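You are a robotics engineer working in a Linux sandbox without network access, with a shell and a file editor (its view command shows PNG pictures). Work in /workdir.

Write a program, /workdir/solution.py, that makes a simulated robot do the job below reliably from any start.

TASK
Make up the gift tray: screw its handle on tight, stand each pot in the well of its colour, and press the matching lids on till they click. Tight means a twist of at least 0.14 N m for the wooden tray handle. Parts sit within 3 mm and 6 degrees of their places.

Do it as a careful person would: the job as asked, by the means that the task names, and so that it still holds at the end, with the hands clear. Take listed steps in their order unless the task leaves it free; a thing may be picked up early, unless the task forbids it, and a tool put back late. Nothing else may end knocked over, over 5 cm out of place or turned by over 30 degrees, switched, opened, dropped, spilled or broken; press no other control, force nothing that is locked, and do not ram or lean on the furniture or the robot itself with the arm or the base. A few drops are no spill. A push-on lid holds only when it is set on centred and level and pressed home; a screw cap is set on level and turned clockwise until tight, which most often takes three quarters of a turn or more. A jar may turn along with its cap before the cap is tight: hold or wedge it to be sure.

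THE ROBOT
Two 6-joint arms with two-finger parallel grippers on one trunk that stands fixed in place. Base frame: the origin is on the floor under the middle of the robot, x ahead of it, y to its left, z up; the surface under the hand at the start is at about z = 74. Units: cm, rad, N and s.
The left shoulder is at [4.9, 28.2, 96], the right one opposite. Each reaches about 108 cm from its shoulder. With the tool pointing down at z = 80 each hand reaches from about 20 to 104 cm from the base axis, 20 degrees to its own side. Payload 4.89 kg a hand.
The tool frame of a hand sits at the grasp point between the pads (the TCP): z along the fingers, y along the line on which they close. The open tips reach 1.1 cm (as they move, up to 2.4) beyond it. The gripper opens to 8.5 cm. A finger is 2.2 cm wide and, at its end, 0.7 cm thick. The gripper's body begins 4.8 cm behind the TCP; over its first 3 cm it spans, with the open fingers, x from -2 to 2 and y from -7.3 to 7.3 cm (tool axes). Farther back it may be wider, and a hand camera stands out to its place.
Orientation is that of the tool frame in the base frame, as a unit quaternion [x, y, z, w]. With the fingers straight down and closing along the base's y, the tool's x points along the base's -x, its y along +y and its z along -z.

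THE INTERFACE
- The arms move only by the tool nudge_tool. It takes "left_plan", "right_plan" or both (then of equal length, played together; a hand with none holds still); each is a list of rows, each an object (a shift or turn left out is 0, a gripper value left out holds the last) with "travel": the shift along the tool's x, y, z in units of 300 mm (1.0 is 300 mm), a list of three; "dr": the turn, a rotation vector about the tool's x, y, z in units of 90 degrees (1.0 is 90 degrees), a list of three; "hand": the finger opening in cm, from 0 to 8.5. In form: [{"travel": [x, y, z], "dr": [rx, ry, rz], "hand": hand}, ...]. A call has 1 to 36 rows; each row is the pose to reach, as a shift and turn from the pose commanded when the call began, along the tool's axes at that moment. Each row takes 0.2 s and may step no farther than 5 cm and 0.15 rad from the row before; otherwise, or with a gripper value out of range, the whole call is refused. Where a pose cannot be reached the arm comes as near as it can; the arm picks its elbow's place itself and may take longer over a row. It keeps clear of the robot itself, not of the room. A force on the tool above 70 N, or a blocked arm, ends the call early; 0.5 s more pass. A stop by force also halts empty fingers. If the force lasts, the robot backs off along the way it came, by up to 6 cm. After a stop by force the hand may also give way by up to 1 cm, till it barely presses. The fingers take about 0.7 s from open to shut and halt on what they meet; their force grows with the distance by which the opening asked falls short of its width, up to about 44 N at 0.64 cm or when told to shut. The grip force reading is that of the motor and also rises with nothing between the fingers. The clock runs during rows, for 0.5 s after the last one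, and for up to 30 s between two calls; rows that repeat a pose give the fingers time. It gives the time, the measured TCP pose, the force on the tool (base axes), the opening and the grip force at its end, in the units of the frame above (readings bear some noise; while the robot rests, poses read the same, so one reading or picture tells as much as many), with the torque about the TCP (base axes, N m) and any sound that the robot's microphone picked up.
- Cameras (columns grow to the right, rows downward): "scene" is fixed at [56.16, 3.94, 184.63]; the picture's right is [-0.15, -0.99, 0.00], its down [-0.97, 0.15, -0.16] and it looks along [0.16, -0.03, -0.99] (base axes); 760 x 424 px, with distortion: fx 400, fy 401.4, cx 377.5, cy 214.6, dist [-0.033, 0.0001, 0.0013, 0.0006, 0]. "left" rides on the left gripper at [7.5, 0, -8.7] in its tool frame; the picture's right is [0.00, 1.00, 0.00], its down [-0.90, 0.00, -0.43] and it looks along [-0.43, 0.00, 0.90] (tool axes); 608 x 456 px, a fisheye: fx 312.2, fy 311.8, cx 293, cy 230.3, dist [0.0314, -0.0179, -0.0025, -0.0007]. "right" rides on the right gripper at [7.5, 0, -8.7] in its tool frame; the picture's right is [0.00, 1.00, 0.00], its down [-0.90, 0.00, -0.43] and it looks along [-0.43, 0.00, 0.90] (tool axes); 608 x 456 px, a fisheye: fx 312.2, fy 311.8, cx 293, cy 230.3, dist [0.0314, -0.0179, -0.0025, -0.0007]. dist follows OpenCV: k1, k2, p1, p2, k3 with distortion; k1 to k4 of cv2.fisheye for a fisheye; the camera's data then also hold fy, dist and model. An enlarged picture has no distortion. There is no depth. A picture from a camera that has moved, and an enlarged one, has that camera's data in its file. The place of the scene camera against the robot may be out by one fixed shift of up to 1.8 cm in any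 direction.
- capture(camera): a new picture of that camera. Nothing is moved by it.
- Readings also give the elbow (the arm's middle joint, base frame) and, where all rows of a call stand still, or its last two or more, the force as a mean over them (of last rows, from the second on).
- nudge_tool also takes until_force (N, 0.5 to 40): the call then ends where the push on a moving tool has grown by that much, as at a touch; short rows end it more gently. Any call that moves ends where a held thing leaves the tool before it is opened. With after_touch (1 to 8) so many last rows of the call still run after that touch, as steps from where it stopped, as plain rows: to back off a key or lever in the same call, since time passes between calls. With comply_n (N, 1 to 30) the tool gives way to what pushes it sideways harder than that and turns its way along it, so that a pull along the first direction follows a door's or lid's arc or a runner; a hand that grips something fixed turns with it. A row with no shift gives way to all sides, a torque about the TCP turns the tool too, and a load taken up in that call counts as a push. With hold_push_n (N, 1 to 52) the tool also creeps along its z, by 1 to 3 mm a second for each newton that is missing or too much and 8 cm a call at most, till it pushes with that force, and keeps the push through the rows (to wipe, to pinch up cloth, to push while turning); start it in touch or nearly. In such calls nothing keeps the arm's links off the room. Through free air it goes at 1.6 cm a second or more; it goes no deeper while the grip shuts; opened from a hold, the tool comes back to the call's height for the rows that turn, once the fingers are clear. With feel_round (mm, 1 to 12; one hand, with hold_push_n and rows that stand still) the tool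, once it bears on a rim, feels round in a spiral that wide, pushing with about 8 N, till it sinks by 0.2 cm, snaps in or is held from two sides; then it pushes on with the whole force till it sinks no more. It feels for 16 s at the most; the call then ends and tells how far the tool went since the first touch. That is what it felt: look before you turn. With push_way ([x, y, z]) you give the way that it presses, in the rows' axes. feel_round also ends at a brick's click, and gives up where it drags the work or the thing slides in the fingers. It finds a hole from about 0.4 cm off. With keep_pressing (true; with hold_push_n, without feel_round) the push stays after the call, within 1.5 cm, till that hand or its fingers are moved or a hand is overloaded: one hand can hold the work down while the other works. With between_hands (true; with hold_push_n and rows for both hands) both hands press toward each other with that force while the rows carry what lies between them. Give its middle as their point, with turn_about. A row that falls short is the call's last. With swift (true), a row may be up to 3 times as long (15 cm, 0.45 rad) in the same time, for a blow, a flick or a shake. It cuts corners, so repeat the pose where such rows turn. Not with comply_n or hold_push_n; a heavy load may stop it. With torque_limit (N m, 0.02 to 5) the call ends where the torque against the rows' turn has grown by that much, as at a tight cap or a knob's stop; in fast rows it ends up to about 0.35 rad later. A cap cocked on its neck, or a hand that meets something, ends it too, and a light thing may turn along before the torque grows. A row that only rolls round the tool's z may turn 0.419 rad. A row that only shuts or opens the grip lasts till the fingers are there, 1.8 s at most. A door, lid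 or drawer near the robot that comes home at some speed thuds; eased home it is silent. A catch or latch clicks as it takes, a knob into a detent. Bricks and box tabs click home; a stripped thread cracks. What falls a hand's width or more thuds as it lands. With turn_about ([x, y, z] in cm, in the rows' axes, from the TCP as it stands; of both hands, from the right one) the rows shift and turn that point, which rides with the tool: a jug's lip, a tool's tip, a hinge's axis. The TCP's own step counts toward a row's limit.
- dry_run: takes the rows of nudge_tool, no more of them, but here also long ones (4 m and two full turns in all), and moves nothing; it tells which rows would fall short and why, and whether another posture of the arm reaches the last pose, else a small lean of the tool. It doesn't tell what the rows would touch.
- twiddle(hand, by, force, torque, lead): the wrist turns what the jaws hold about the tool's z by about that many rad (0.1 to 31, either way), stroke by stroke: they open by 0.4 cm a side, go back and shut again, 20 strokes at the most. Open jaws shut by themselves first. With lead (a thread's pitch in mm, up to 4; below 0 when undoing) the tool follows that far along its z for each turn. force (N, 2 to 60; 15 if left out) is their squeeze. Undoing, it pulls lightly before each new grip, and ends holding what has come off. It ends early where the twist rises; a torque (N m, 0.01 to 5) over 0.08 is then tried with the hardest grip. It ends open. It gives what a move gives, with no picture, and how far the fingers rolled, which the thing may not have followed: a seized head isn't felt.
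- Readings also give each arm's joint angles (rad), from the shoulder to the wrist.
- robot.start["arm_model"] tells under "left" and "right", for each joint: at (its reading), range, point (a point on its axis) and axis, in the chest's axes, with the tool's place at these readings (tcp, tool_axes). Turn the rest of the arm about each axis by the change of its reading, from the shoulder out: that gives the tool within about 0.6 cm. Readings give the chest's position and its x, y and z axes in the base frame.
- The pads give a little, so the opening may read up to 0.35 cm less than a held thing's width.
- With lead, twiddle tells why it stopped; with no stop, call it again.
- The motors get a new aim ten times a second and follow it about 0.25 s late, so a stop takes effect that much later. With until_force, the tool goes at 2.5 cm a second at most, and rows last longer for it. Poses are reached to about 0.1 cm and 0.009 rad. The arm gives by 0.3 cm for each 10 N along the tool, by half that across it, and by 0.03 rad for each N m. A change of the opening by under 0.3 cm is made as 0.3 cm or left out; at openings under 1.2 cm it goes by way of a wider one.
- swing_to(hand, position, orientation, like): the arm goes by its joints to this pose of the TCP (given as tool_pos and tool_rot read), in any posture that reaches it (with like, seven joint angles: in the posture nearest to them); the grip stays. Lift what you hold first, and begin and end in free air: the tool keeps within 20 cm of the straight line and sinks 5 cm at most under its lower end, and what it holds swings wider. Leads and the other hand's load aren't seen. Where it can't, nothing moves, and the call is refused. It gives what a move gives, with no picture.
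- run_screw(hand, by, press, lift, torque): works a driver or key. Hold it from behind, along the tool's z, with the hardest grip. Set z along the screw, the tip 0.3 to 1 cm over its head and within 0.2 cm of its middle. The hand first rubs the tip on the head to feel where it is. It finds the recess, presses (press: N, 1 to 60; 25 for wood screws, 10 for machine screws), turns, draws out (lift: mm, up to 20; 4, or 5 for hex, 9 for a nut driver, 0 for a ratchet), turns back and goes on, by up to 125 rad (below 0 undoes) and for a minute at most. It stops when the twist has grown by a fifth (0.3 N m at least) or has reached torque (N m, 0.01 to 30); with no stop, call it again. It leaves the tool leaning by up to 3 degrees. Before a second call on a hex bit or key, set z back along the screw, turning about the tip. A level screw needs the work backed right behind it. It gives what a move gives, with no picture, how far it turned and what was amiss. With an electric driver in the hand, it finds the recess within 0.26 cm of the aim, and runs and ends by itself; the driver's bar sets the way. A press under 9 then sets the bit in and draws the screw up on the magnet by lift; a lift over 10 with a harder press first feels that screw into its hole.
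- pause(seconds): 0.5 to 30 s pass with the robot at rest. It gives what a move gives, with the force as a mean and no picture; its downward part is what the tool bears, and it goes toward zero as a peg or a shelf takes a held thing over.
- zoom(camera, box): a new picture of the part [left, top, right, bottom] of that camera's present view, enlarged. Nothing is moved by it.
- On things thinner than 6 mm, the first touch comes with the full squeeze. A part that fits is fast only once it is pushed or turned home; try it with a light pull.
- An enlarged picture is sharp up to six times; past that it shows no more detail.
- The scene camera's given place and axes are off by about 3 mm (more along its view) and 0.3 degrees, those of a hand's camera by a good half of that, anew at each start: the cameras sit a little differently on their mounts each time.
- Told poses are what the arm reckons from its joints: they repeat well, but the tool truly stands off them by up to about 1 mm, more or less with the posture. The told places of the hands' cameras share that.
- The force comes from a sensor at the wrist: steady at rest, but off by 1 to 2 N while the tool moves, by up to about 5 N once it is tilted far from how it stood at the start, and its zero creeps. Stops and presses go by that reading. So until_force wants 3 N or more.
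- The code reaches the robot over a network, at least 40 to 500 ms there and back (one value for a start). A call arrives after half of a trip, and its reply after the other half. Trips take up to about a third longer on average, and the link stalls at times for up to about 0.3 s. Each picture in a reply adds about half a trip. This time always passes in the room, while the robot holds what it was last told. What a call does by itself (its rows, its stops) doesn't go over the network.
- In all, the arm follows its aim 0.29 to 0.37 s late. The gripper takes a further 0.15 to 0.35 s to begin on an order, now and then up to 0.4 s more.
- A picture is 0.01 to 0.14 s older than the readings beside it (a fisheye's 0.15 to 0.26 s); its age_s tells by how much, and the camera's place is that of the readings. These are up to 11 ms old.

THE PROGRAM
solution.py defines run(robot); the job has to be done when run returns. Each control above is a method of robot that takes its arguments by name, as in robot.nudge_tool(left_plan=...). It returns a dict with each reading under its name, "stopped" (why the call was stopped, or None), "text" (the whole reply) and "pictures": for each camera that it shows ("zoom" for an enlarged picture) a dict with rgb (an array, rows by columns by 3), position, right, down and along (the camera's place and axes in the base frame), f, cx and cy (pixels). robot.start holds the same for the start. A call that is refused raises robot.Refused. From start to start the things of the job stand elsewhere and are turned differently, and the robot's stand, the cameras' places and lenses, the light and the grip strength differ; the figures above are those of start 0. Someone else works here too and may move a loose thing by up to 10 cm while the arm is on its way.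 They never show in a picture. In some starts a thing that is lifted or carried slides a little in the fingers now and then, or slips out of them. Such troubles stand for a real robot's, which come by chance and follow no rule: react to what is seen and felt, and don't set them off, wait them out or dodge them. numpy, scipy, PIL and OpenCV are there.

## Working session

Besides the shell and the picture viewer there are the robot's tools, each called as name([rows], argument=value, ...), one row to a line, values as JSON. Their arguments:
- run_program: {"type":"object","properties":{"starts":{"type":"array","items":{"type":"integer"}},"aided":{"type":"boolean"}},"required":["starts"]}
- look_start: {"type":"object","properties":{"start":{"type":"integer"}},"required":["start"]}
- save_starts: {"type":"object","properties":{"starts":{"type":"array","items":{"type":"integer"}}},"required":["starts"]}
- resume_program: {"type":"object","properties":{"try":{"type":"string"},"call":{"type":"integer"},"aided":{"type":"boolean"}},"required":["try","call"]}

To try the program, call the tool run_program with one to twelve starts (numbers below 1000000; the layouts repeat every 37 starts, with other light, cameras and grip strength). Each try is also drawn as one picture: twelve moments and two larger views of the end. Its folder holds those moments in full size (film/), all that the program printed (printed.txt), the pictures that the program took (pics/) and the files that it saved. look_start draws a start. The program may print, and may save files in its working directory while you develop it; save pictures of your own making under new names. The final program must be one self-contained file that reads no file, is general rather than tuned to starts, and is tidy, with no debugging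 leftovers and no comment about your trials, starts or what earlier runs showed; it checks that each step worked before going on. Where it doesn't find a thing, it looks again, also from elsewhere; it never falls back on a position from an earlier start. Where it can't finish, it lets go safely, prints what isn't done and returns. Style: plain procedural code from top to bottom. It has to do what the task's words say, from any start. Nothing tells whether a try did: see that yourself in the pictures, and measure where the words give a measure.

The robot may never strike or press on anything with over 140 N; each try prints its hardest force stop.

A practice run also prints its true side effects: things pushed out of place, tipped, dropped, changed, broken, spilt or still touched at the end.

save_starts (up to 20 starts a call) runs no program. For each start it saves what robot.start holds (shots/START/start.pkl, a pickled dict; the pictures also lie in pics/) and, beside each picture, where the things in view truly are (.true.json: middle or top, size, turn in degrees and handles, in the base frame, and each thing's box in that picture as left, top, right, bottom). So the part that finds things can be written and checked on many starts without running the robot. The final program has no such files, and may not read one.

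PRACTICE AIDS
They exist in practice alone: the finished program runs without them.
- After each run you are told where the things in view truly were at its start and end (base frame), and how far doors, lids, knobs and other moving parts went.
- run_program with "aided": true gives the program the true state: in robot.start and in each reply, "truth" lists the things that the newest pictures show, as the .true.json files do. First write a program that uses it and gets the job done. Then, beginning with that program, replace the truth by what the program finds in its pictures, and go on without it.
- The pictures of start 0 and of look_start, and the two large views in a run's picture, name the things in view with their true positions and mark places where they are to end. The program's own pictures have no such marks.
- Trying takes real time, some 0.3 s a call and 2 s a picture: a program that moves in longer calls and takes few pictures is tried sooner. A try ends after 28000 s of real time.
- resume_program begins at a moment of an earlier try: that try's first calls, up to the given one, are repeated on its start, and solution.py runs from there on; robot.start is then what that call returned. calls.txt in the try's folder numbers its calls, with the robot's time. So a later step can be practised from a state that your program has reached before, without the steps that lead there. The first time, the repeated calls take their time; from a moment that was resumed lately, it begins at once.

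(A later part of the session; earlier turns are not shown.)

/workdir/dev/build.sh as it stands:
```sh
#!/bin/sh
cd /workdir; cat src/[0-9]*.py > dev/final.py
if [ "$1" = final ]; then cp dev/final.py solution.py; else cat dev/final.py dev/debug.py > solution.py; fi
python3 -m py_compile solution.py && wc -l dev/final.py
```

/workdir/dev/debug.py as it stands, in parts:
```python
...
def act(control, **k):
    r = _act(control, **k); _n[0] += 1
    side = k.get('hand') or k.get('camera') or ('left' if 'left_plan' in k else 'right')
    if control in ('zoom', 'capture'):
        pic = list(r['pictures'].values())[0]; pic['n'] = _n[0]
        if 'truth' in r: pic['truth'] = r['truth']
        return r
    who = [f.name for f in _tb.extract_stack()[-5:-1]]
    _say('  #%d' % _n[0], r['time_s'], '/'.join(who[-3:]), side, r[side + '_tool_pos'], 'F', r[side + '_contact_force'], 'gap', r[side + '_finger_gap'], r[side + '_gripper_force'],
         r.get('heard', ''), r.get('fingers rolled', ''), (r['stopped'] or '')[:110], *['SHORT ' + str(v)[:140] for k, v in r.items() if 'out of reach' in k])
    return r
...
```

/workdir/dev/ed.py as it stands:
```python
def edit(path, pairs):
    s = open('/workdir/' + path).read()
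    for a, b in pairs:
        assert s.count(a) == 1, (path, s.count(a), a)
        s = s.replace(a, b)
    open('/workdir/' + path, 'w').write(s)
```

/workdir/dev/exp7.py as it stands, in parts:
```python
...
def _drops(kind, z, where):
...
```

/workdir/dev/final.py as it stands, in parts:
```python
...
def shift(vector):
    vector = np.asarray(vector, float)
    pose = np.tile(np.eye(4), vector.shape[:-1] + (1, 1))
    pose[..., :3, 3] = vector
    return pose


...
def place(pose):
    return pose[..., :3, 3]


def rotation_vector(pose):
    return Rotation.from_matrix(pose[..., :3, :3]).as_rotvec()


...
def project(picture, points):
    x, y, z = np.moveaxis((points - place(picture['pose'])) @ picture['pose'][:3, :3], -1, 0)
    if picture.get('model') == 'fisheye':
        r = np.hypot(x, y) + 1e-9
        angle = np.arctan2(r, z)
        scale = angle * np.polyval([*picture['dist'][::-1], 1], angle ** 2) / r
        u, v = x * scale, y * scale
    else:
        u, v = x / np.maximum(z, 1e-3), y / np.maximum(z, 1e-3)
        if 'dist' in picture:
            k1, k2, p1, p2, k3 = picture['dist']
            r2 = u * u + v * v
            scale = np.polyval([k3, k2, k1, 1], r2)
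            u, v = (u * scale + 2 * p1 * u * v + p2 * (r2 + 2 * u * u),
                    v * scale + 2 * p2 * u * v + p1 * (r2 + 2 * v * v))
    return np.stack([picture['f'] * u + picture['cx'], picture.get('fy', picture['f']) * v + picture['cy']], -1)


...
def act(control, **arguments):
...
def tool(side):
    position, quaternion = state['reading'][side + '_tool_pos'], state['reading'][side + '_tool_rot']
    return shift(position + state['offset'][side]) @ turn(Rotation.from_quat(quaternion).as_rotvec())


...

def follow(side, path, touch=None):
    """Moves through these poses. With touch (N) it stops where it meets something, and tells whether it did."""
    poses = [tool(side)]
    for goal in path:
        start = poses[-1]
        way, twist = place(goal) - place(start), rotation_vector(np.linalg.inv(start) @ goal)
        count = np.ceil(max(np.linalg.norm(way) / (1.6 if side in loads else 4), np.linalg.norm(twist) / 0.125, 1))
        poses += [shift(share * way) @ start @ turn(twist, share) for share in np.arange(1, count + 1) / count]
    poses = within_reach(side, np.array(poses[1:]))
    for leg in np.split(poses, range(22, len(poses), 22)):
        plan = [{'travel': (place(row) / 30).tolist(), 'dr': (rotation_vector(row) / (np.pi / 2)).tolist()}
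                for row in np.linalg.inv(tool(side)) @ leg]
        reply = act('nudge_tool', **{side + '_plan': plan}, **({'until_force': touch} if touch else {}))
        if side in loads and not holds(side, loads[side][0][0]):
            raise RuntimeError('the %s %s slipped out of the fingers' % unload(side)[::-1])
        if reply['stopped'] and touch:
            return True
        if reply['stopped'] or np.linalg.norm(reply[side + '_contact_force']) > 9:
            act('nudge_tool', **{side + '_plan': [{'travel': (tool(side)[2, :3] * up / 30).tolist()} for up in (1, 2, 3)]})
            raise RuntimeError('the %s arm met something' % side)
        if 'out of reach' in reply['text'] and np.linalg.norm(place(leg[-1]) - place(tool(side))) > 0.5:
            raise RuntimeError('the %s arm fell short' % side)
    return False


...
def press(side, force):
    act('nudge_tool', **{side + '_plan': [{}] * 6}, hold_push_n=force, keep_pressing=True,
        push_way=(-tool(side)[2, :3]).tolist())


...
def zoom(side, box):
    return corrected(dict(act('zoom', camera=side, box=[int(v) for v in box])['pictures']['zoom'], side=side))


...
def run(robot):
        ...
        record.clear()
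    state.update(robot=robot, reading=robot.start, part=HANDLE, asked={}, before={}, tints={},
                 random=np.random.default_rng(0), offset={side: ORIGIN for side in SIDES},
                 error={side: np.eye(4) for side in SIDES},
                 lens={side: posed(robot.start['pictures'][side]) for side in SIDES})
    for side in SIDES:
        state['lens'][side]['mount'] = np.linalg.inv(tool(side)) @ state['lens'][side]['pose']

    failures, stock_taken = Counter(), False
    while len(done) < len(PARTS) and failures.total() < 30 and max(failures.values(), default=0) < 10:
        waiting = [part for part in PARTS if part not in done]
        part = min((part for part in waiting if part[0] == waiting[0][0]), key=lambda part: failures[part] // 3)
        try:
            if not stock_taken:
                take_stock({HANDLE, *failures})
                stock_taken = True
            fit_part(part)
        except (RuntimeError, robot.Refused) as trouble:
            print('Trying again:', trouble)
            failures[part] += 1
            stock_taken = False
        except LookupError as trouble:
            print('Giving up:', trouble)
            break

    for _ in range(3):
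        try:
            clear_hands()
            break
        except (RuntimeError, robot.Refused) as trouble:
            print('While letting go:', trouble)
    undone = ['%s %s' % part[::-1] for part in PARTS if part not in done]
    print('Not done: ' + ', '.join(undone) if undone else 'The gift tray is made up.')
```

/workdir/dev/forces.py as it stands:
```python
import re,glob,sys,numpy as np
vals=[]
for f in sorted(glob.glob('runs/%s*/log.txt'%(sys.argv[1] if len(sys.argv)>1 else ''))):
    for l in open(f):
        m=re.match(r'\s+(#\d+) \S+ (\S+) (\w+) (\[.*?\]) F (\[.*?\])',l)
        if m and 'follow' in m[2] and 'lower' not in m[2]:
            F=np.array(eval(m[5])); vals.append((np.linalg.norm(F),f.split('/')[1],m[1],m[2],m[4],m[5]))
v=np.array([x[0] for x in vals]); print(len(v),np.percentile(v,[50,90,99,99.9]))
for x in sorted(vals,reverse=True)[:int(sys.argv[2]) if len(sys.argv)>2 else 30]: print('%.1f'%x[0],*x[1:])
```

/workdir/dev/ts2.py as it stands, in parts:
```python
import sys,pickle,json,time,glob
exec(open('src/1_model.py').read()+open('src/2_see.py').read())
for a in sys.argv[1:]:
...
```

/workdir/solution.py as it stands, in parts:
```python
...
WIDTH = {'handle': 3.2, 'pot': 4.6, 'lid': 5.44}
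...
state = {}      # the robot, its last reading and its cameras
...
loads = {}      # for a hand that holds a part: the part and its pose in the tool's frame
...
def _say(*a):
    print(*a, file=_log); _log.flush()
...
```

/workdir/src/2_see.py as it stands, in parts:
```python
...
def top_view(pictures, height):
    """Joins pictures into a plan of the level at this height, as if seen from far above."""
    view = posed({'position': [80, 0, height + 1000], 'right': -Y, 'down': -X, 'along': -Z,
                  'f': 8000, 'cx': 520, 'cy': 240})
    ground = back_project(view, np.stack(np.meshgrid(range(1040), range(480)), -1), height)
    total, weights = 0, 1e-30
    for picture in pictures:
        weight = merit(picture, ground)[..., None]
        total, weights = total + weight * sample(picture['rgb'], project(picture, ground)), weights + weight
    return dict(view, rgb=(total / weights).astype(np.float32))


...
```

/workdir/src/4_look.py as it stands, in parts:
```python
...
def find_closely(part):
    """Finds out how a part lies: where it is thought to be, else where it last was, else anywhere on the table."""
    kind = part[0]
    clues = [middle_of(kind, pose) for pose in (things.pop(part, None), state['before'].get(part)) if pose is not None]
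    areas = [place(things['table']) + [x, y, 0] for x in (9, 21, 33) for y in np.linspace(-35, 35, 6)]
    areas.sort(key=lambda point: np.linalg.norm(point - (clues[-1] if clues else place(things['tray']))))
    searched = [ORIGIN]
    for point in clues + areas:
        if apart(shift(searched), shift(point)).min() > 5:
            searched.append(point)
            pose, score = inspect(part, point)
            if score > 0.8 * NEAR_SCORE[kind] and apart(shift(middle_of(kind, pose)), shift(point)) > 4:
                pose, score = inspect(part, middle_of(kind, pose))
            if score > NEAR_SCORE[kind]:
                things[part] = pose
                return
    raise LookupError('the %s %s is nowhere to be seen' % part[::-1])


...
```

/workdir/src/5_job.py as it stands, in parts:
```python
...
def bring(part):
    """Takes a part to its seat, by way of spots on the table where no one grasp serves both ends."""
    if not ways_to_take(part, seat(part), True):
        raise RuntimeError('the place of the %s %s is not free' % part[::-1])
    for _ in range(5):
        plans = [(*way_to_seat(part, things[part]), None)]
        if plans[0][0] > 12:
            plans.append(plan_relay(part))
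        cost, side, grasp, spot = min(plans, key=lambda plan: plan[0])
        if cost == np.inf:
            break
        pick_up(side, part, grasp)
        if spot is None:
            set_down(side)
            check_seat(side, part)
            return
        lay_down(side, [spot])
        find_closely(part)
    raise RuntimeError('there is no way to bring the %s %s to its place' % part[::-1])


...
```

View /tmp/v.jpg

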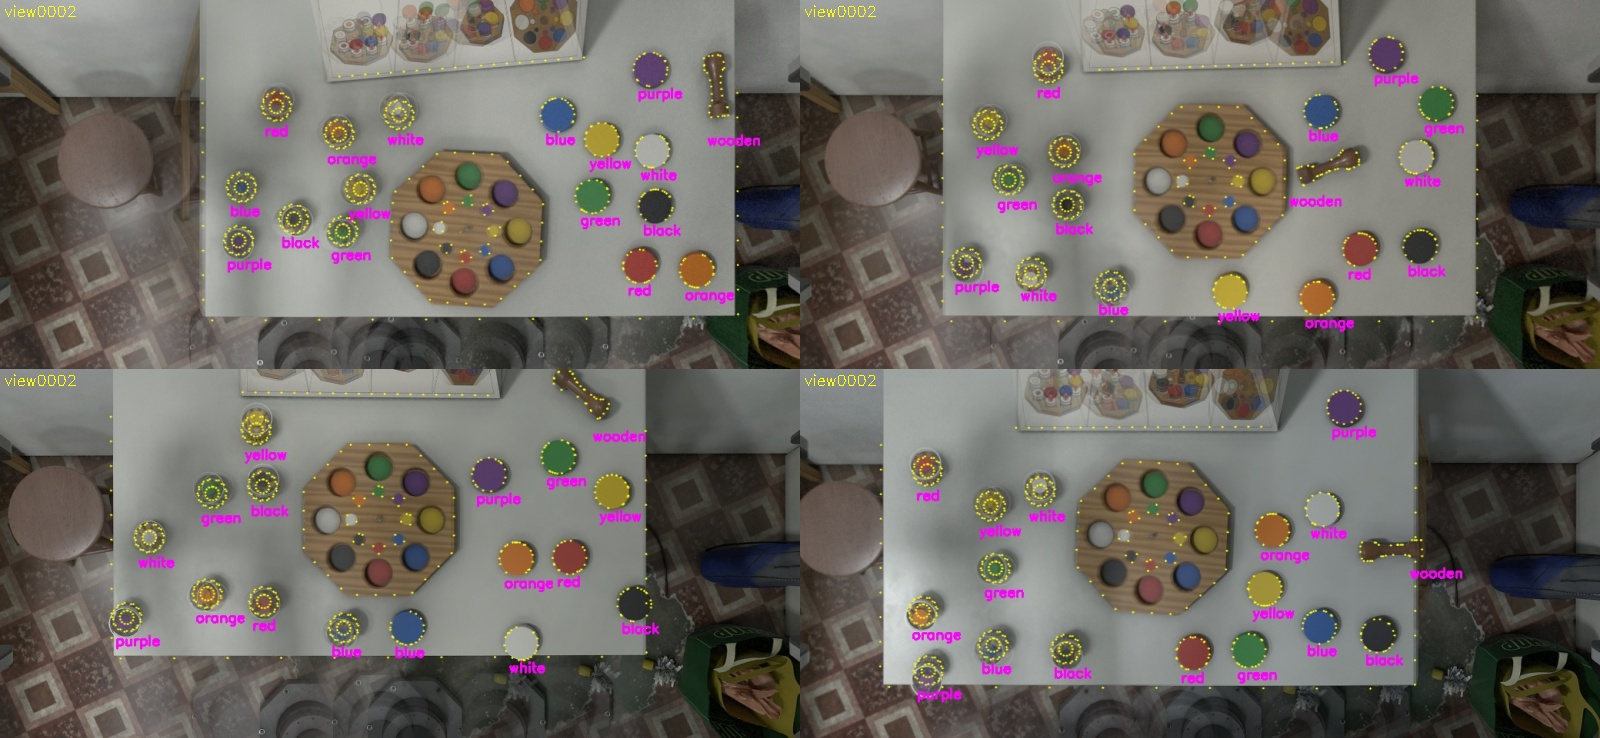

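```bash
cd /workdir && cat > /tmp/e.py <<'E'
import sys; sys.path.insert(0,'dev')
from ed import edit
edit('src/2_see.py', [("'f': 8000, 'cx': 520, 'cy': 240})","'f': 8000, 'cx': 520, 'cy': 300})"),("range(1040), range(480)","range(1040), range(540)")])
edit('src/4_look.py', [("for x in (9, 21, 33)","for x in (9, 23, 37)")])
edit('src/5_job.py', [("plans[0][0] > 12","plans[0][0] > 6")])
E
python3 /tmp/e.py; dev/build.sh; awk 'length>120{print FILENAME":"FNR}' src/*.py
```

```text
1342 dev/final.py
src/3_move.py:164
```

run_program(starts=[47,53,54,55,56,74,75,76])

```text
start 47: the program ran to its end; ended at 1127 s after 489 calls; force stops 0; side effects: none; picture: runs/029_start47/film.png
truly, at the start (base frame, cm): wooden gift tray middle [84.0, 5.6, 75.7], turned -175.0 degrees; red band pot middle [65.1, 3.3, 76.1], turned -95.0 degrees; blue band pot middle [74.4, 33.4, 76.1], turned 67.0 degrees; yellow band pot middle [65.8, 23.4, 76.1], turned -180.0 degrees; purple band pot middle [64.2, 40.5, 76.1], turned 5.0 degrees; green band pot middle [74.2, 41.7, 76.1], turned -173.0 degrees; orange band pot middle [89.7, 38.4, 76.1], turned -11.0 degrees; white band pot middle [86.2, 24.7, 76.1], turned 127.0 degrees; black band pot middle [93.8, 25.9, 76.1], turned 5.0 degrees; red pot lid middle [65.2, -23.6, 74.6], turned 166.0 degrees; blue pot lid middle [85.2, -16.4, 74.6], turned -165.0 degrees; yellow pot lid middle [74.1, -15.9, 74.6], turned -17.0 degrees; purple pot lid middle [75.2, -23.7, 74.6], turned -176.0 degrees; green pot lid middle [63.2, -12.5, 74.6], turned -97.0 degrees; orange pot lid middle [93.9, -16.5, 74.6], turned 27.0 degrees; white pot lid middle [82.3, -31.7, 74.6], turned -102.0 degrees
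truly, at the end (base frame, cm): wooden gift tray middle [84.0, 5.5, 75.7], turned -175.0 degrees; red band pot middle [83.3, 13.9, 76.8], turned 1.0 degrees; blue band pot middle [77.6, 10.9, 76.8], turned 28.0 degrees; yellow band pot middle [75.6, 4.9, 76.8], turned -155.0 degrees; purple band pot middle [78.6, -0.9, 76.8], turned -59.0 degrees; green band pot middle [84.8, -2.9, 76.8], turned 88.0 degrees; orange band pot middle [90.4, 0.0, 76.8], turned -75.0 degrees; white band pot middle [92.3, 6.3, 76.8], turned 75.0 degrees; black band pot middle [89.4, 11.9, 76.8], turned -2.0 degrees; red pot lid middle [83.3, 13.9, 78.6], turned -81.0 degrees; blue pot lid middle [77.6, 10.9, 78.6], turned -45.0 degrees; yellow pot lid middle [75.6, 4.9, 78.6], turned -72.0 degrees; purple pot lid middle [78.6, -0.9, 78.6], turned -135.0 degrees; green pot lid middle [84.8, -2.9, 78.6], turned -152.0 degrees; orange pot lid middle [90.4, 0.0, 78.6], turned 56.0 degrees; white pot lid middle [92.3, 6.3, 78.6], turned -50.0 degrees
The gift tray is made up.

start 53: the program ran to its end; ended at 1326 s after 528 calls; force stops 0; side effects: none; picture: runs/029_start53/film.png
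truly, at the start (base frame, cm): wooden gift tray middle [82.6, -0.4, 75.7], turned -98.0 degrees; red band pot middle [62.4, 7.3, 76.1], turned 73.0 degrees; blue band pot middle [94.5, 22.0, 76.1], turned -11.0 degrees; yellow band pot middle [68.2, 31.2, 76.1], turned -77.0 degrees; purple band pot middle [64.2, 38.4, 76.1], turned -103.0 degrees; green band pot middle [76.9, 32.8, 76.1], turned 108.0 degrees; orange band pot middle [75.7, 23.1, 76.1], turned 56.0 degrees; white band pot middle [92.0, 33.4, 76.1], turned 173.0 degrees; black band pot middle [67.6, 22.7, 76.1], turned -142.0 degrees; red pot lid middle [67.3, -29.8, 74.6], turned 57.0 degrees; blue pot lid middle [90.5, -36.0, 74.6], turned 42.0 degrees; yellow pot lid middle [81.3, -24.7, 74.6], turned 56.0 degrees; purple pot lid middle [90.1, -23.2, 74.6], turned -101.0 degrees; green pot lid middle [63.4, -5.7, 74.6], turned -24.0 degrees; orange pot lid middle [61.9, -38.9, 74.6], turned -160.0 degrees; white pot lid middle [66.5, -19.1, 74.6], turned 87.0 degrees
truly, at the end (base frame, cm): wooden gift tray middle [82.8, -0.4, 75.7], turned -98.0 degrees; red band pot middle [74.3, 0.9, 76.8], turned 134.0 degrees; blue band pot middle [76.1, -5.4, 76.8], turned -34.0 degrees; yellow band pot middle [81.6, -8.8, 76.8], turned 92.0 degrees; purple band pot middle [87.8, -7.1, 76.8], turned -110.0 degrees; green band pot middle [91.0, -1.5, 76.8], turned 74.0 degrees; orange band pot middle [89.6, 4.6, 76.8], turned 148.0 degrees; white band pot middle [84.0, 8.0, 76.8], turned 107.0 degrees; black band pot middle [77.6, 6.3, 76.8], turned 151.0 degrees; red pot lid middle [74.3, 0.9, 78.6], turned 26.0 degrees; blue pot lid middle [76.1, -5.4, 78.6], turned 11.0 degrees; yellow pot lid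 middle [81.6, -8.8, 78.6], turned 13.0 degrees; purple pot lid middle [87.8, -7.1, 78.6], turned -63.0 degrees; green pot lid middle [91.0, -1.5, 78.6], turned 125.0 degrees; orange pot lid middle [89.6, 4.6, 78.6], turned -127.0 degrees; white pot lid middle [84.0, 8.0, 78.6], turned -179.0 degrees
Trying again: there is no room to set down the green pot
The gift tray is made up.

start 54: the program ran to its end; ended at 1025 s after 455 calls; force stops 0; side effects: none; picture: runs/029_start54/film.png
truly, at the start (base frame, cm): wooden gift tray middle [83.3, 2.3, 75.7], turned -89.0 degrees; red band pot middle [65.9, 2.1, 76.1], turned -166.0 degrees; blue band pot middle [69.6, 21.7, 76.1], turned 133.0 degrees; yellow band pot middle [66.0, 39.9, 76.1], turned -43.0 degrees; purple band pot middle [83.7, 42.7, 76.1], turned 14.0 degrees; green band pot middle [73.8, 29.8, 76.1], turned 176.0 degrees; orange band pot middle [65.3, 30.1, 76.1], turned 56.0 degrees; white band pot middle [83.5, 22.5, 76.1], turned 48.0 degrees; black band pot middle [93.2, 22.3, 76.1], turned -74.0 degrees; red pot lid middle [66.5, -24.7, 74.6], turned -140.0 degrees; blue pot lid middle [84.4, -16.8, 74.6], turned -164.0 degrees; yellow pot lid middle [65.6, -6.7, 74.6], turned 160.0 degrees; purple pot lid middle [100.7, -24.0, 74.6], turned -163.0 degrees; green pot lid middle [62.9, -14.9, 74.6], turned 6.0 degrees; orange pot lid middle [75.1, -20.9, 74.6], turned 166.0 degrees; white pot lid middle [65.3, -33.9, 74.6], turned -165.0 degrees
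truly, at the end (base frame, cm): wooden gift tray middle [83.2, 2.6, 75.7], turned -89.0 degrees; red band pot middle [74.8, 2.5, 76.8], turned 151.0 degrees; blue band pot middle [77.2, -3.5, 76.8], turned -134.0 degrees; yellow band pot middle [83.4, -5.7, 76.8], turned 142.0 degrees; purple band pot middle [89.2, -3.3, 76.8], turned 27.0 degrees; green band pot middle [91.6, 2.7, 76.8], turned 109.0 degrees; orange band pot middle [89.1, 8.7, 76.8], turned 86.0 degrees; white band pot middle [83.1, 11.0, 76.8], turned -11.0 degrees; black band pot middle [77.1, 8.4, 76.8], turned -132.0 degrees; red pot lid middle [74.8, 2.5, 78.6], turned -58.0 degrees; blue pot lid middle [77.2, -3.5, 78.6], turned 133.0 degrees; yellow pot lid middle [83.4, -5.7, 78.6], turned 134.0 degrees; purple pot lid middle [89.2, -3.3, 78.6], turned -118.0 degrees; green pot lid middle [91.6, 2.7, 78.6], turned 55.0 degrees; orange pot lid middle [89.1, 8.7, 78.6], turned -155.0 degrees; white pot lid middle [83.1, 11.0, 78.6], turned -71.0 degrees
The gift tray is made up.

start 55: the program ran to its end; ended at 1047 s after 454 calls; force stops 0; side effects: none; picture: runs/029_start55/film.png
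truly, at the start (base frame, cm): wooden gift tray middle [86.5, 7.7, 75.7], turned -93.0 degrees; red band pot middle [89.0, 34.1, 76.1], turned 17.0 degrees; blue band pot middle [77.6, 38.9, 76.1], turned -68.0 degrees; yellow band pot middle [78.2, 25.6, 76.1], turned -146.0 degrees; purple band pot middle [79.0, 48.3, 76.1], turned -178.0 degrees; green band pot middle [96.7, 35.9, 76.1], turned 32.0 degrees; orange band pot middle [67.1, 13.4, 76.1], turned 170.0 degrees; white band pot middle [93.2, 26.0, 76.1], turned -75.0 degrees; black band pot middle [91.3, 44.4, 76.1], turned -99.0 degrees; red pot lid middle [68.6, -3.1, 74.6], turned -177.0 degrees; blue pot lid middle [100.3, -13.5, 74.6], turned -72.0 degrees; yellow pot lid middle [82.3, -14.9, 74.6], turned 173.0 degrees; purple pot lid middle [95.2, -22.7, 74.6], turned -27.0 degrees; green pot lid middle [74.3, -11.7, 74.6], turned -178.0 degrees; orange pot lid middle [91.4, -11.7, 74.6], turned -79.0 degrees; white pot lid middle [72.9, -29.3, 74.6], turned -74.0 degrees
truly, at the end (base frame, cm): wooden gift tray middle [86.5, 7.8, 75.7], turned -93.0 degrees; red band pot middle [78.1, 8.2, 76.8], turned -54.0 degrees; blue band pot middle [80.3, 2.1, 76.8], turned -129.0 degrees; yellow band pot middle [86.1, -0.6, 76.8], turned -116.0 degrees; purple band pot middle [92.1, 1.5, 76.8], turned -178.0 degrees; green band pot middle [95.0, 7.4, 76.8], turned -38.0 degrees; orange band pot middle [92.8, 13.4, 76.8], turned -100.0 degrees; white band pot middle [86.9, 16.4, 76.8], turned -129.0 degrees; black band pot middle [80.9, 14.2, 76.8], turned -169.0 degrees; red pot lid middle [78.1, 8.2, 78.6], turned -173.0 degrees; blue pot lid middle [80.3, 2.1, 78.6], turned -128.0 degrees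; yellow pot lid middle [86.1, -0.6, 78.6], turned -173.0 degrees; purple pot lid middle [92.1, 1.5, 78.6], turned -3.0 degrees; green pot lid middle [95.0, 7.4, 78.6], turned -156.0 degrees; orange pot lid middle [92.8, 13.4, 78.6], turned -96.0 degrees; white pot lid middle [86.9, 16.4, 78.6], turned -39.0 degrees
The gift tray is made up.

start 56: the program ran to its end; ended at 1051 s after 464 calls; force stops 0; side effects: none; picture: runs/029_start56/film.png
truly, at the start (base frame, cm): wooden gift tray middle [83.9, -11.1, 75.7], turned -94.0 degrees; red band pot middle [66.2, 26.3, 76.1], turned 131.0 degrees; blue band pot middle [64.6, 1.5, 76.1], turned -115.0 degrees; yellow band pot middle [93.6, 8.4, 76.1], turned -64.0 degrees; purple band pot middle [64.6, 18.6, 76.1], turned 97.0 degrees; green band pot middle [74.2, 20.6, 76.1], turned 69.0 degrees; orange band pot middle [87.8, 26.6, 76.1], turned -71.0 degrees; white band pot middle [80.7, 10.7, 76.1], turned 64.0 degrees; black band pot middle [72.1, 9.4, 76.1], turned 11.0 degrees; red pot lid middle [67.2, -39.0, 74.6], turned 56.0 degrees; blue pot lid middle [83.8, -32.3, 74.6], turned -177.0 degrees; yellow pot lid middle [64.6, -12.6, 74.6], turned -60.0 degrees; purple pot lid middle [93.1, -31.1, 74.6], turned 69.0 degrees; green pot lid middle [74.2, -30.7, 74.6], turned 175.0 degrees; orange pot lid middle [76.0, -38.9, 74.6], turned -177.0 degrees; white pot lid middle [73.4, -49.8, 74.6], turned 93.0 degrees
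truly, at the end (base frame, cm): wooden gift tray middle [84.0, -11.1, 75.7], turned -95.0 degrees; red band pot middle [75.7, -10.3, 76.8], turned 116.0 degrees; blue band pot middle [77.6, -16.4, 76.8], turned -36.0 degrees; yellow band pot middle [83.3, -19.5, 76.8], turned -68.0 degrees; purple band pot middle [89.5, -17.6, 76.8], turned 29.0 degrees; green band pot middle [92.5, -11.7, 76.8], turned 70.0 degrees; orange band pot middle [90.4, -5.6, 76.8], turned 142.0 degrees; white band pot middle [84.7, -2.7, 76.8], turned 60.0 degrees; black band pot middle [78.6, -4.6, 76.8], turned 51.0 degrees; red pot lid middle [75.7, -10.3, 78.6], turned 0.0 degrees; blue pot lid middle [77.6, -16.4, 78.6], turned 139.0 degrees; yellow pot lid middle [83.3, -19.5, 78.6], turned -68.0 degrees; purple pot lid middle [89.5, -17.6, 78.6], turned 130.0 degrees; green pot lid middle [92.5, -11.7, 78.6], turned 120.0 degrees; orange pot lid middle [90.4, -5.6, 78.6], turned -141.0 degrees; white pot lid middle [84.7, -2.7, 78.6], turned 77.0 degrees
The gift tray is made up.

start 74: the program ran to its end; ended at 1113 s after 520 calls; force stops 0; side effects: none; picture: runs/029_start74/film.png
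truly, at the start (base frame, cm): wooden gift tray middle [85.1, 0.3, 75.7], turned 89.0 degrees; red band pot middle [66.7, 13.1, 76.1], turned 167.0 degrees; blue band pot middle [67.0, -3.4, 76.1], turned -91.0 degrees; yellow band pot middle [84.3, 22.2, 76.1], turned -45.0 degrees; purple band pot middle [64.0, 26.9, 76.1], turned -30.0 degrees; green band pot middle [93.6, 34.3, 76.1], turned -36.0 degrees; orange band pot middle [72.8, 27.5, 76.1], turned -176.0 degrees; white band pot middle [74.6, 18.9, 76.1], turned -15.0 degrees; black band pot middle [93.6, 20.0, 76.1], turned 19.0 degrees; red pot lid middle [74.6, -31.8, 74.6], turned 25.0 degrees; blue pot lid middle [84.3, -18.3, 74.6], turned 137.0 degrees; yellow pot lid middle [74.8, -18.2, 74.6], turned -45.0 degrees; purple pot lid middle [97.1, -39.0, 74.6], turned 146.0 degrees; green pot lid middle [64.3, -12.7, 74.6], turned 134.0 degrees; orange pot lid middle [94.7, -29.8, 74.6], turned 137.0 degrees; white pot lid middle [83.5, -27.2, 74.6], turned 24.0 degrees
truly, at the end (base frame, cm): wooden gift tray middle [85.1, 0.5, 75.7], turned 89.0 degrees; red band pot middle [93.5, 0.4, 76.8], turned 130.0 degrees; blue band pot middle [91.1, 6.3, 76.8], turned -120.0 degrees; yellow band pot middle [85.3, 8.9, 76.8], turned 34.0 degrees; purple band pot middle [79.2, 6.5, 76.8], turned -40.0 degrees; green band pot middle [76.7, 0.5, 76.8], turned -1.0 degrees; orange band pot middle [79.0, -5.3, 76.8], turned -146.0 degrees; white band pot middle [84.9, -8.0, 76.8], turned -32.0 degrees; black band pot middle [91.1, -5.5, 76.8], turned -30.0 degrees; red pot lid middle [93.5, 0.4, 78.6], turned 39.0 degrees; blue pot lid middle [91.1, 6.3, 78.6], turned 131.0 degrees; yellow pot lid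 middle [85.3, 8.9, 78.6], turned 42.0 degrees; purple pot lid middle [79.2, 6.5, 78.6], turned -175.0 degrees; green pot lid middle [76.7, 0.5, 78.6], turned -111.0 degrees; orange pot lid middle [79.0, -5.3, 78.6], turned 99.0 degrees; white pot lid middle [84.9, -8.0, 78.6], turned 83.0 degrees
Trying again: the wooden handle is not where it was
The gift tray is made up.

start 75: the program ran to its end; ended at 1109 s after 509 calls; force stops 0; side effects: none; picture: runs/029_start75/film.png
truly, at the start (base frame, cm): wooden gift tray middle [82.4, 4.1, 75.7], turned -89.0 degrees; red band pot middle [98.2, 37.1, 76.1], turned 71.0 degrees; blue band pot middle [76.9, 35.2, 76.1], turned -43.0 degrees; yellow band pot middle [76.5, 43.5, 76.1], turned -104.0 degrees; purple band pot middle [63.3, 39.9, 76.1], turned -178.0 degrees; green band pot middle [72.3, 25.4, 76.1], turned 0.0 degrees; orange band pot middle [84.0, 23.8, 76.1], turned -159.0 degrees; white band pot middle [58.4, 19.8, 76.1], turned -126.0 degrees; black band pot middle [62.9, 9.3, 76.1], turned -146.0 degrees; red pot lid middle [62.7, 0.0, 74.6], turned -116.0 degrees; blue pot lid middle [71.6, -13.3, 74.6], turned 164.0 degrees; yellow pot lid middle [99.3, -29.9, 74.6], turned -171.0 degrees; purple pot lid middle [66.4, -24.9, 74.6], turned 122.0 degrees; green pot lid middle [59.6, -14.1, 74.6], turned 137.0 degrees; orange pot lid middle [82.0, -24.6, 74.6], turned 171.0 degrees; white pot lid middle [68.7, -35.4, 74.6], turned 171.0 degrees
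truly, at the end (base frame, cm): wooden gift tray middle [82.1, 4.1, 75.7], turned -89.0 degrees; red band pot middle [73.7, 4.0, 76.8], turned 28.0 degrees; blue band pot middle [76.3, -1.9, 76.8], turned -113.0 degrees; yellow band pot middle [82.2, -4.3, 76.8], turned -107.0 degrees; purple band pot middle [88.3, -1.6, 76.8], turned -163.0 degrees; green band pot middle [90.5, 4.3, 76.8], turned -63.0 degrees; orange band pot middle [88.0, 10.2, 76.8], turned -62.0 degrees; white band pot middle [82.0, 12.5, 76.8], turned 179.0 degrees; black band pot middle [76.0, 10.0, 76.8], turned 168.0 degrees; red pot lid middle [73.7, 4.0, 78.6], turned -138.0 degrees; blue pot lid middle [76.3, -1.9, 78.6], turned 118.0 degrees; yellow pot lid middle [82.2, -4.3, 78.6], turned -170.0 degrees; purple pot lid middle [88.3, -1.6, 78.6], turned -24.0 degrees; green pot lid middle [90.5, 4.3, 78.6], turned 162.0 degrees; orange pot lid middle [88.0, 10.2, 78.6], turned 169.0 degrees; white pot lid middle [82.0, 12.5, 78.6], turned -91.0 degrees
Trying again: the wooden handle is not where it was
The gift tray is made up.

start 76: the program ran to its end; ended at 1014 s after 463 calls; force stops 0; side effects: none; picture: runs/029_start76/film.png
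truly, at the start (base frame, cm): wooden gift tray middle [83.0, -1.1, 75.7], turned -89.0 degrees; red band pot middle [65.2, 27.1, 76.1], turned -129.0 degrees; blue band pot middle [61.5, 16.6, 76.1], turned 111.0 degrees; yellow band pot middle [88.1, 21.5, 76.1], turned -101.0 degrees; purple band pot middle [65.1, 4.5, 76.1], turned 73.0 degrees; green band pot middle [68.3, 38.7, 76.1], turned 80.0 degrees; orange band pot middle [69.9, 18.5, 76.1], turned -1.0 degrees; white band pot middle [77.8, 19.7, 76.1], turned 117.0 degrees; black band pot middle [76.4, 32.6, 76.1], turned 82.0 degrees; red pot lid middle [67.1, -21.8, 74.6], turned -152.0 degrees; blue pot lid middle [91.0, -19.7, 74.6], turned -29.0 degrees; yellow pot lid middle [80.3, -19.8, 74.6], turned -148.0 degrees; purple pot lid middle [81.8, -31.6, 74.6], turned 32.0 degrees; green pot lid middle [65.6, -9.7, 74.6], turned -103.0 degrees; orange pot lid middle [97.4, -30.2, 74.6], turned 31.0 degrees; white pot lid middle [73.2, -36.4, 74.6], turned 10.0 degrees
truly, at the end (base frame, cm): wooden gift tray middle [83.0, -1.4, 75.7], turned -90.0 degrees; red band pot middle [74.5, -1.3, 76.8], turned -136.0 degrees; blue band pot middle [77.0, -7.3, 76.8], turned 63.0 degrees; yellow band pot middle [82.9, -9.8, 76.8], turned -143.0 degrees; purple band pot middle [88.9, -7.4, 76.8], turned 27.0 degrees; green band pot middle [91.5, -1.4, 76.8], turned 132.0 degrees; orange band pot middle [88.9, 4.6, 76.8], turned -44.0 degrees; white band pot middle [83.1, 7.1, 76.8], turned -178.0 degrees; black band pot middle [77.1, 4.5, 76.8], turned 11.0 degrees; red pot lid middle [74.5, -1.3, 78.6], turned 164.0 degrees; blue pot lid middle [76.9, -7.3, 78.6], turned -16.0 degrees; yellow pot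 lid middle [82.9, -9.8, 78.6], turned -163.0 degrees; purple pot lid middle [88.9, -7.4, 78.6], turned 81.0 degrees; green pot lid middle [91.5, -1.4, 78.6], turned 161.0 degrees; orange pot lid middle [88.9, 4.6, 78.6], turned 23.0 degrees; white pot lid middle [83.1, 7.1, 78.6], turned -62.0 degrees
The gift tray is made up.
```

```bash
cd /workdir && python3 dev/forces.py 029 4; grep -B22 -A1 "TROUBLE" runs/029_start53/log.txt | cut -c1-170 | grep -v "^  #.*travel"; grep -A400 "TROUBLE" runs/029_start53/log.txt | grep "plan\|relay\|FOUND" | head -5; grep -h -B1 "TROUBLE\|FOUND" runs/029_start7[45]/log.txt | cut -c1-150; grep -h "relay" runs/029*/log.txt
```

```text
1966 [1.02956301 1.97230829 3.37397586 5.20636579]
5.5 029_start56 #84 set_down/travel/follow [83.24, -10.2, 89.22] [2.7, 4.6, -1.2]
5.4 029_start54 #84 set_down/let_go/follow [79.26, 4.52, 88.05] [4.4, 2.6, -1.6]
5.2 029_start54 #80 set_down/travel/follow [82.21, 3.07, 89.2] [4.0, 2.3, -2.4]
5.1 029_start56 #82 set_down/travel/follow [83.37, -10.36, 89.36] [2.8, 4.1, -1.3]
  match #223 see_load score 0.54 [89.49, 4.75, 77.23] z[-0.0, -0.001, 1.0] moved [0.0, 0.05, -0.0] 0.0s
  match #223 see_load score 0.54 [89.45, 4.75, 77.26] z[-0.0, -0.001, 1.0] moved [-0.03, 0.05, 0.03] 0.1s
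  match #223 see_load score 0.55 [89.38, 4.75, 77.3] z[0.008, -0.001, 1.0] moved [-0.1, 0.05, 0.07] 0.4s
  match #223 see_tray score 0.59 [82.64, -0.37, 76.0] z[0.0, 0.0, 1.0] moved [-0.06, 0.03, 0.0] 0.1s
  #224 663.8 set_down/lower/follow left [89.25, 4.7, 78.99] F [-1.0, 0.6, 1.1] gap 4.53 8.7   stopped in row 13 (left hand): the force on the tool changed by as much as w
  #225 665.8 set_down/let_go/set_fingers left [89.26, 4.7, 78.99] F [-0.7, 0.5, 0.4] gap 6.0 0.0   
CHECK_SEAT left ('pot', 'orange') real 644
  match #227 check_seat score 0.57 [89.43, 4.75, 74.75] z[0.0, 0.0, 1.0] moved [-0.03, 0.01, 0.02] 0.1s
FIT_PART ('pot', 'green') real 645
  plan ('pot', 'green') cost 4.7 left tilt 15
PICK_UP left ('pot', 'green') real 645
  #229 672.8 g/pick_up/set_fingers left [77.04, 32.88, 83.14] F [0.0, -0.9, 0.2] gap 6.0 0.1   
  match #230 see_part score 0.52 [76.92, 32.86, 74.06] z[0.0, 0.0, 1.0] moved [0.05, 0.03, 0.06] 0.1s
  #231 674.5 g/pick_up/follow left [77.19, 32.95, 83.15] F [0.0, -1.1, 0.3] gap 6.0 0.1   
  #232 677.9 pick_up/lower/follow left [77.17, 32.88, 78.18] F [-0.2, -0.6, 1.0] gap 6.0 0.1   
  match #233 see_part score 0.64 [76.93, 32.86, 74.1] z[0.0, 0.0, 1.0] moved [-0.01, 0.0, 0.1] 0.1s
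  #234 680.5 g/pick_up/set_fingers left [77.18, 32.88, 78.21] F [0.1, -0.9, 1.8] gap 4.53 9.2   
SET_DOWN left real 653
TROUBLE #234 in set_down RuntimeError('there is no room to set down the green pot')
CLEAR_HANDS real 653
FOUND #277 pot score 0.55 [67.9, 13.56, 76.12] slant 0 [] 11s
  plan ('pot', 'green') cost 3.2 right tilt -8
  plan ('lid', 'purple') cost 1.9 right tilt -8
  plan ('lid', 'yellow') cost 1.7 right tilt -0
  plan ('lid', 'blue') cost 1.6 right tilt -0
  #65 130.1 look_at/travel/follow right [59.49, -23.62, 93.66] F [-0.2, -0.1, -0.4] gap 8.52 0.1   
FOUND #66 handle score 0.55 [63.07, -24.5, 75.57] slant 89 [] 9s
--
  match #69 see_part score 0.02 [68.86, -22.19, 75.68] z[-0.987, -0.163, 0.012] moved [1.18, 0.51, 0.17] 1.2s
TROUBLE #69 in pick_up RuntimeError('the wooden handle is not where it was')
--
  #111 215.8 look_at/travel/follow right [57.73, -30.1, 93.61] F [-0.5, 0.1, -0.2] gap 8.52 0.0   
FOUND #112 handle score 0.55 [61.23, -33.6, 75.57] slant 89 [] 7s
--
  #64 127.9 look_at/travel/follow right [84.51, -14.63, 93.59] F [1.5, 0.3, -0.1] gap 8.51 0.1   
FOUND #65 handle score 0.54 [88.5, -16.76, 75.57] slant 89 [] 12s
--
  match #69 see_part score 0.11 [90.81, -17.37, 75.78] z[-0.877, 0.481, 0.012] moved [-2.41, 0.87, 0.27] 0.6s
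TROUBLE #69 in pick_up RuntimeError('the wooden handle is not where it was')
--
  #107 220.1 look_at/travel/follow right [79.75, -11.82, 93.59] F [1.8, 0.1, 0.1] gap 8.51 0.0   
FOUND #108 handle score 0.56 [83.33, -14.17, 75.57] slant 89 [] 7s
  relay ('lid', 'white') cost 4.5 right tilt -0 [68.35, -20.7, 74.0] z[0.0, 0.0, 1.0]
  relay ('lid', 'green') cost 7.2 right tilt -0 [70.26, -9.49, 74.0] z[0.0, 0.0, 1.0]
  relay ('handle', 'wooden') cost 2.3 right tilt 110 [67.47, -24.26, 75.51] z[-0.5, -0.866, 0.012]
```

```bash
cd /workdir && cat > /tmp/e.py <<'E'
import sys; sys.path.insert(0,'dev')
from ed import edit
edit('src/2_see.py', [
('''    if picture.get('model') == 'fisheye':
        r = np.hypot(x, y) + 1e-9
        angle = np.arctan2(r, z)
        scale = angle * np.polyval([*picture['dist'][::-1], 1], angle ** 2) / r
        u, v = x * scale, y * scale
    else:
        u, v = x / np.maximum(z, 1e-3), y / np.maximum(z, 1e-3)
        if 'dist' in picture:
            k1, k2, p1, p2, k3 = picture['dist']
            r2 = u * u + v * v
            scale = np.polyval([k3, k2, k1, 1], r2)
            u, v = (u * scale + 2 * p1 * u * v + p2 * (r2 + 2 * u * u),
                    v * scale + 2 * p2 * u * v + p1 * (r2 + 2 * v * v))
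    return np.stack([picture['f'] * u + picture['cx'], picture.get('fy', picture['f']) * v + picture['cy']], -1)
''','''    scale = 1 / np.maximum(z, 1e-3)
    if picture.get('model') == 'fisheye':
        r = np.hypot(x, y) + 1e-9
        angle = np.arctan2(r, z)
        scale = angle * np.polyval([*picture['dist'][::-1], 1], angle ** 2) / r
    fx, fy = picture['f'], picture.get('fy', picture['f'])
    return np.stack([fx * scale * x + picture['cx'], fy * scale * y + picture['cy']], -1)
''')])
edit('src/3_move.py', [
('''            act('nudge_tool', **{side + '_plan': [{'travel': (tool(side)[2, :3] * up / 30).tolist()} for up in (1, 2, 3)]})
''','''            nudge(side, shift(np.outer([1, 2, 3], Z)) @ tool(side))
'''),
('''        plan = [{'travel': (place(row) / 30).tolist(), 'dr': (rotation_vector(row) / (np.pi / 2)).tolist()}
                for row in np.linalg.inv(tool(side)) @ leg]
        reply = act('nudge_tool', **{side + '_plan': plan}, **({'until_force': touch} if touch else {}))
''','''        reply = nudge(side, leg, **({'until_force': touch} if touch else {}))
'''),
('''def follow(side, path, touch=None):
''','''def nudge(side, poses, **options):
    plan = [{'travel': (place(row) / 30).tolist(), 'dr': (rotation_vector(row) / (np.pi / 2)).tolist()}
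            for row in np.linalg.inv(tool(side)) @ poses]
    return act('nudge_tool', **{side + '_plan': plan}, **options)


def follow(side, path, touch=None):
'''),
('''    act('nudge_tool', **{side + '_plan': [{}] * 6}, hold_push_n=force, keep_pressing=True,
        push_way=(-tool(side)[2, :3]).tolist())
''','''    act('nudge_tool', **{side + '_plan': [{}] * 6}, hold_push_n=force, keep_pressing=True,
        push_way=(-Z @ tool(side)[:3, :3]).tolist())
'''),
])
edit('src/5_job.py', [
('''        except (RuntimeError, robot.Refused) as trouble:
            print('Trying again:', trouble)
            failures[part] += 1
            stock_taken = False
        except LookupError as trouble:
            print('Giving up:', trouble)
            break
''','''        except troubles as trouble:
            print('Trouble:', trouble)
            failures[part] += 5 if isinstance(trouble, LookupError) else 1
            stock_taken = False
'''),
('''    failures, stock_taken = Counter(), False
''','''    troubles = RuntimeError, LookupError, ValueError, robot.Refused
    failures, stock_taken = Counter(), False
'''),
('''        except (RuntimeError, robot.Refused) as trouble:
            print('While letting go:', trouble)
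''','''        except troubles as trouble:
            print('Trouble while letting go:', trouble)
'''),
])
E
python3 /tmp/e.py; sed -i "s/for f in _tb.extract_stack()\[-5:-1\]\]/for f in _tb.extract_stack()[-6:-1] if f.name != 'nudge']/" dev/debug.py; dev/build.sh; awk 'length>120{print FILENAME":"FNR}' src/*.py
python3 - <<'E'
import ast,re,json,glob
src=open('/workdir/dev/final.py').read(); t=ast.parse(src)
names=set()
for n in t.body:
    if isinstance(n,ast.FunctionDef): names.add(n.name)
    elif isinstance(n,ast.Assign):
        for x in ast.walk(n.targets[0]):
            if isinstance(x,ast.Name): names.add(x.id)
    elif isinstance(n,(ast.Import,ast.ImportFrom)):
        for a in n.names: names.add(a.asname or a.name)
use={}
for x in ast.walk(t):
    if isinstance(x,ast.Name) and isinstance(x.ctx,ast.Load): use[x.id]=use.get(x.id,0)+1
print('unused',[n for n in names if n not in use])
for f in t.body:
    if isinstance(f,ast.FunctionDef):
        st={x.id for x in ast.walk(f) if isinstance(x,ast.Name) and isinstance(x.ctx,ast.Store)}|{a.arg for a in f.args.args}
        ld={x.id for x in ast.walk(f) if isinstance(x,ast.Name) and isinstance(x.ctx,ast.Load)}
        if st-ld-{'_'}: print(f.name,'unused locals',st-ld-{'_'})
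        if st&names: print(f.name,'shadows',st&names)
print(open(glob.glob('/workdir/runs/029_start47/pics/*zoom.json')[0]).read())
E
```

```text
1337 dev/final.py
unused ['run']
{"position": [86.39, 9.95, 90.77], "right": [0.5181, 0.8553, 0.0022], "down": [0.6512, -0.3962, 0.6473], "along": [0.5545, -0.334, -0.7622], "f": 582.8, "cx": 306.0, "cy": 339.6, "age_s": 0.239}
```

```bash
cd /workdir && cat dev/exp8.py | head -70; cat dev/build.sh; ls runs/029_start47/snap*lid*
```

```text
# ======== practice only: drops on purpose, to try the recovery
_set_down = set_down
def set_down(side):
    part = loads[side][0]
    if DROPS.get(part):
        r, a, z = DROPS[part].pop(0)
        base = 0 if part == HANDLE else state['wells'][part[1]] * np.pi / 4
        if part == HANDLE:
            v = np.linalg.inv(things['tray'])[:3, :3] @ (place(tool(side)) - place(things['tray'])); base = np.arctan2(v[1], v[0])
        goal = pose_to_put(side, things['tray'] @ turn(Z, base + a) @ shift([r, 0, z - 76]))
        if goal is not None:
            travel(side, goal); _say('DROP', part, r, a, z)
            asked = state['asked'][side]; set_fingers(side, WIDTH[part[0]] + 0.5); unload(side)
            follow(side, [shift(3 * Z) @ tool(side)])
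            raise RuntimeError('dropped on purpose')
    _set_down(side)
_fit = fit_part
class _Stop(Exception): pass
def fit_part(part):
    if part == STOP: raise _Stop
    _fit(part)
_run2 = run
def run(robot):
    global DROPS, STOP
    y = round(float(robot.start['left_tool_pos'][0]), 2)
    DROPS, STOP = PLANS(y)
    _say('PLAN', y, DROPS)
    try: _run2(robot)
    except _Stop: pass
#!/bin/sh
cd /workdir; cat src/[0-9]*.py > dev/final.py
if [ "$1" = final ]; then cp dev/final.py solution.py; else cat dev/final.py dev/debug.py > solution.py; fi
python3 -m py_compile solution.py && wc -l dev/final.py
runs/029_start47/snap0238_lid_purple.gz
runs/029_start47/snap0264_lid_yellow.gz
runs/029_start47/snap0289_lid_blue.gz
runs/029_start47/snap0315_lid_red.gz
runs/029_start47/snap0344_lid_black.gz
runs/029_start47/snap0375_lid_white.gz
runs/029_start47/snap0426_lid_orange.gz
runs/029_start47/snap0456_lid_green.gz
```

```bash
cd /workdir && cat > dev/exp10.py <<'E'

# ======== practice only: lets the load go at random rows, to try the recovery
_rng = [None]; _drops = [0]
_act2 = act
def act(control, **k):
    side = 'left' if 'left_plan' in k else 'right'
    if control == 'nudge_tool' and side in loads and 'until_force' not in k and 'travel' in k[side + '_plan'][0] and _drops[0] < 5:
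        rows = k[side + '_plan']; hits = np.flatnonzero(_rng[0].random(len(rows)) < 0.007)
        if len(hits):
            part = loads[side][0]; _drops[0] += 1
            for row in rows[hits[0]:]: row['hand'] = WIDTH[part[0]] + 0.6
            rows += [rows[-1]] * 2
            _act2(control, **k); _say('DROP', part, hits[0], len(rows))
            return _act2(control, **{side + '_plan': [{'hand': state['asked'][side]}] * 3})
    return _act2(control, **k)
_run2 = run
def run(robot):
    _rng[0] = np.random.default_rng(int(abs(robot.start['left_tool_pos'][0]) * 100))
    _run2(robot)
E
dev/build.sh; cat dev/exp10.py >> solution.py; python3 -m py_compile solution.py
```

```text
1337 dev/final.py
```

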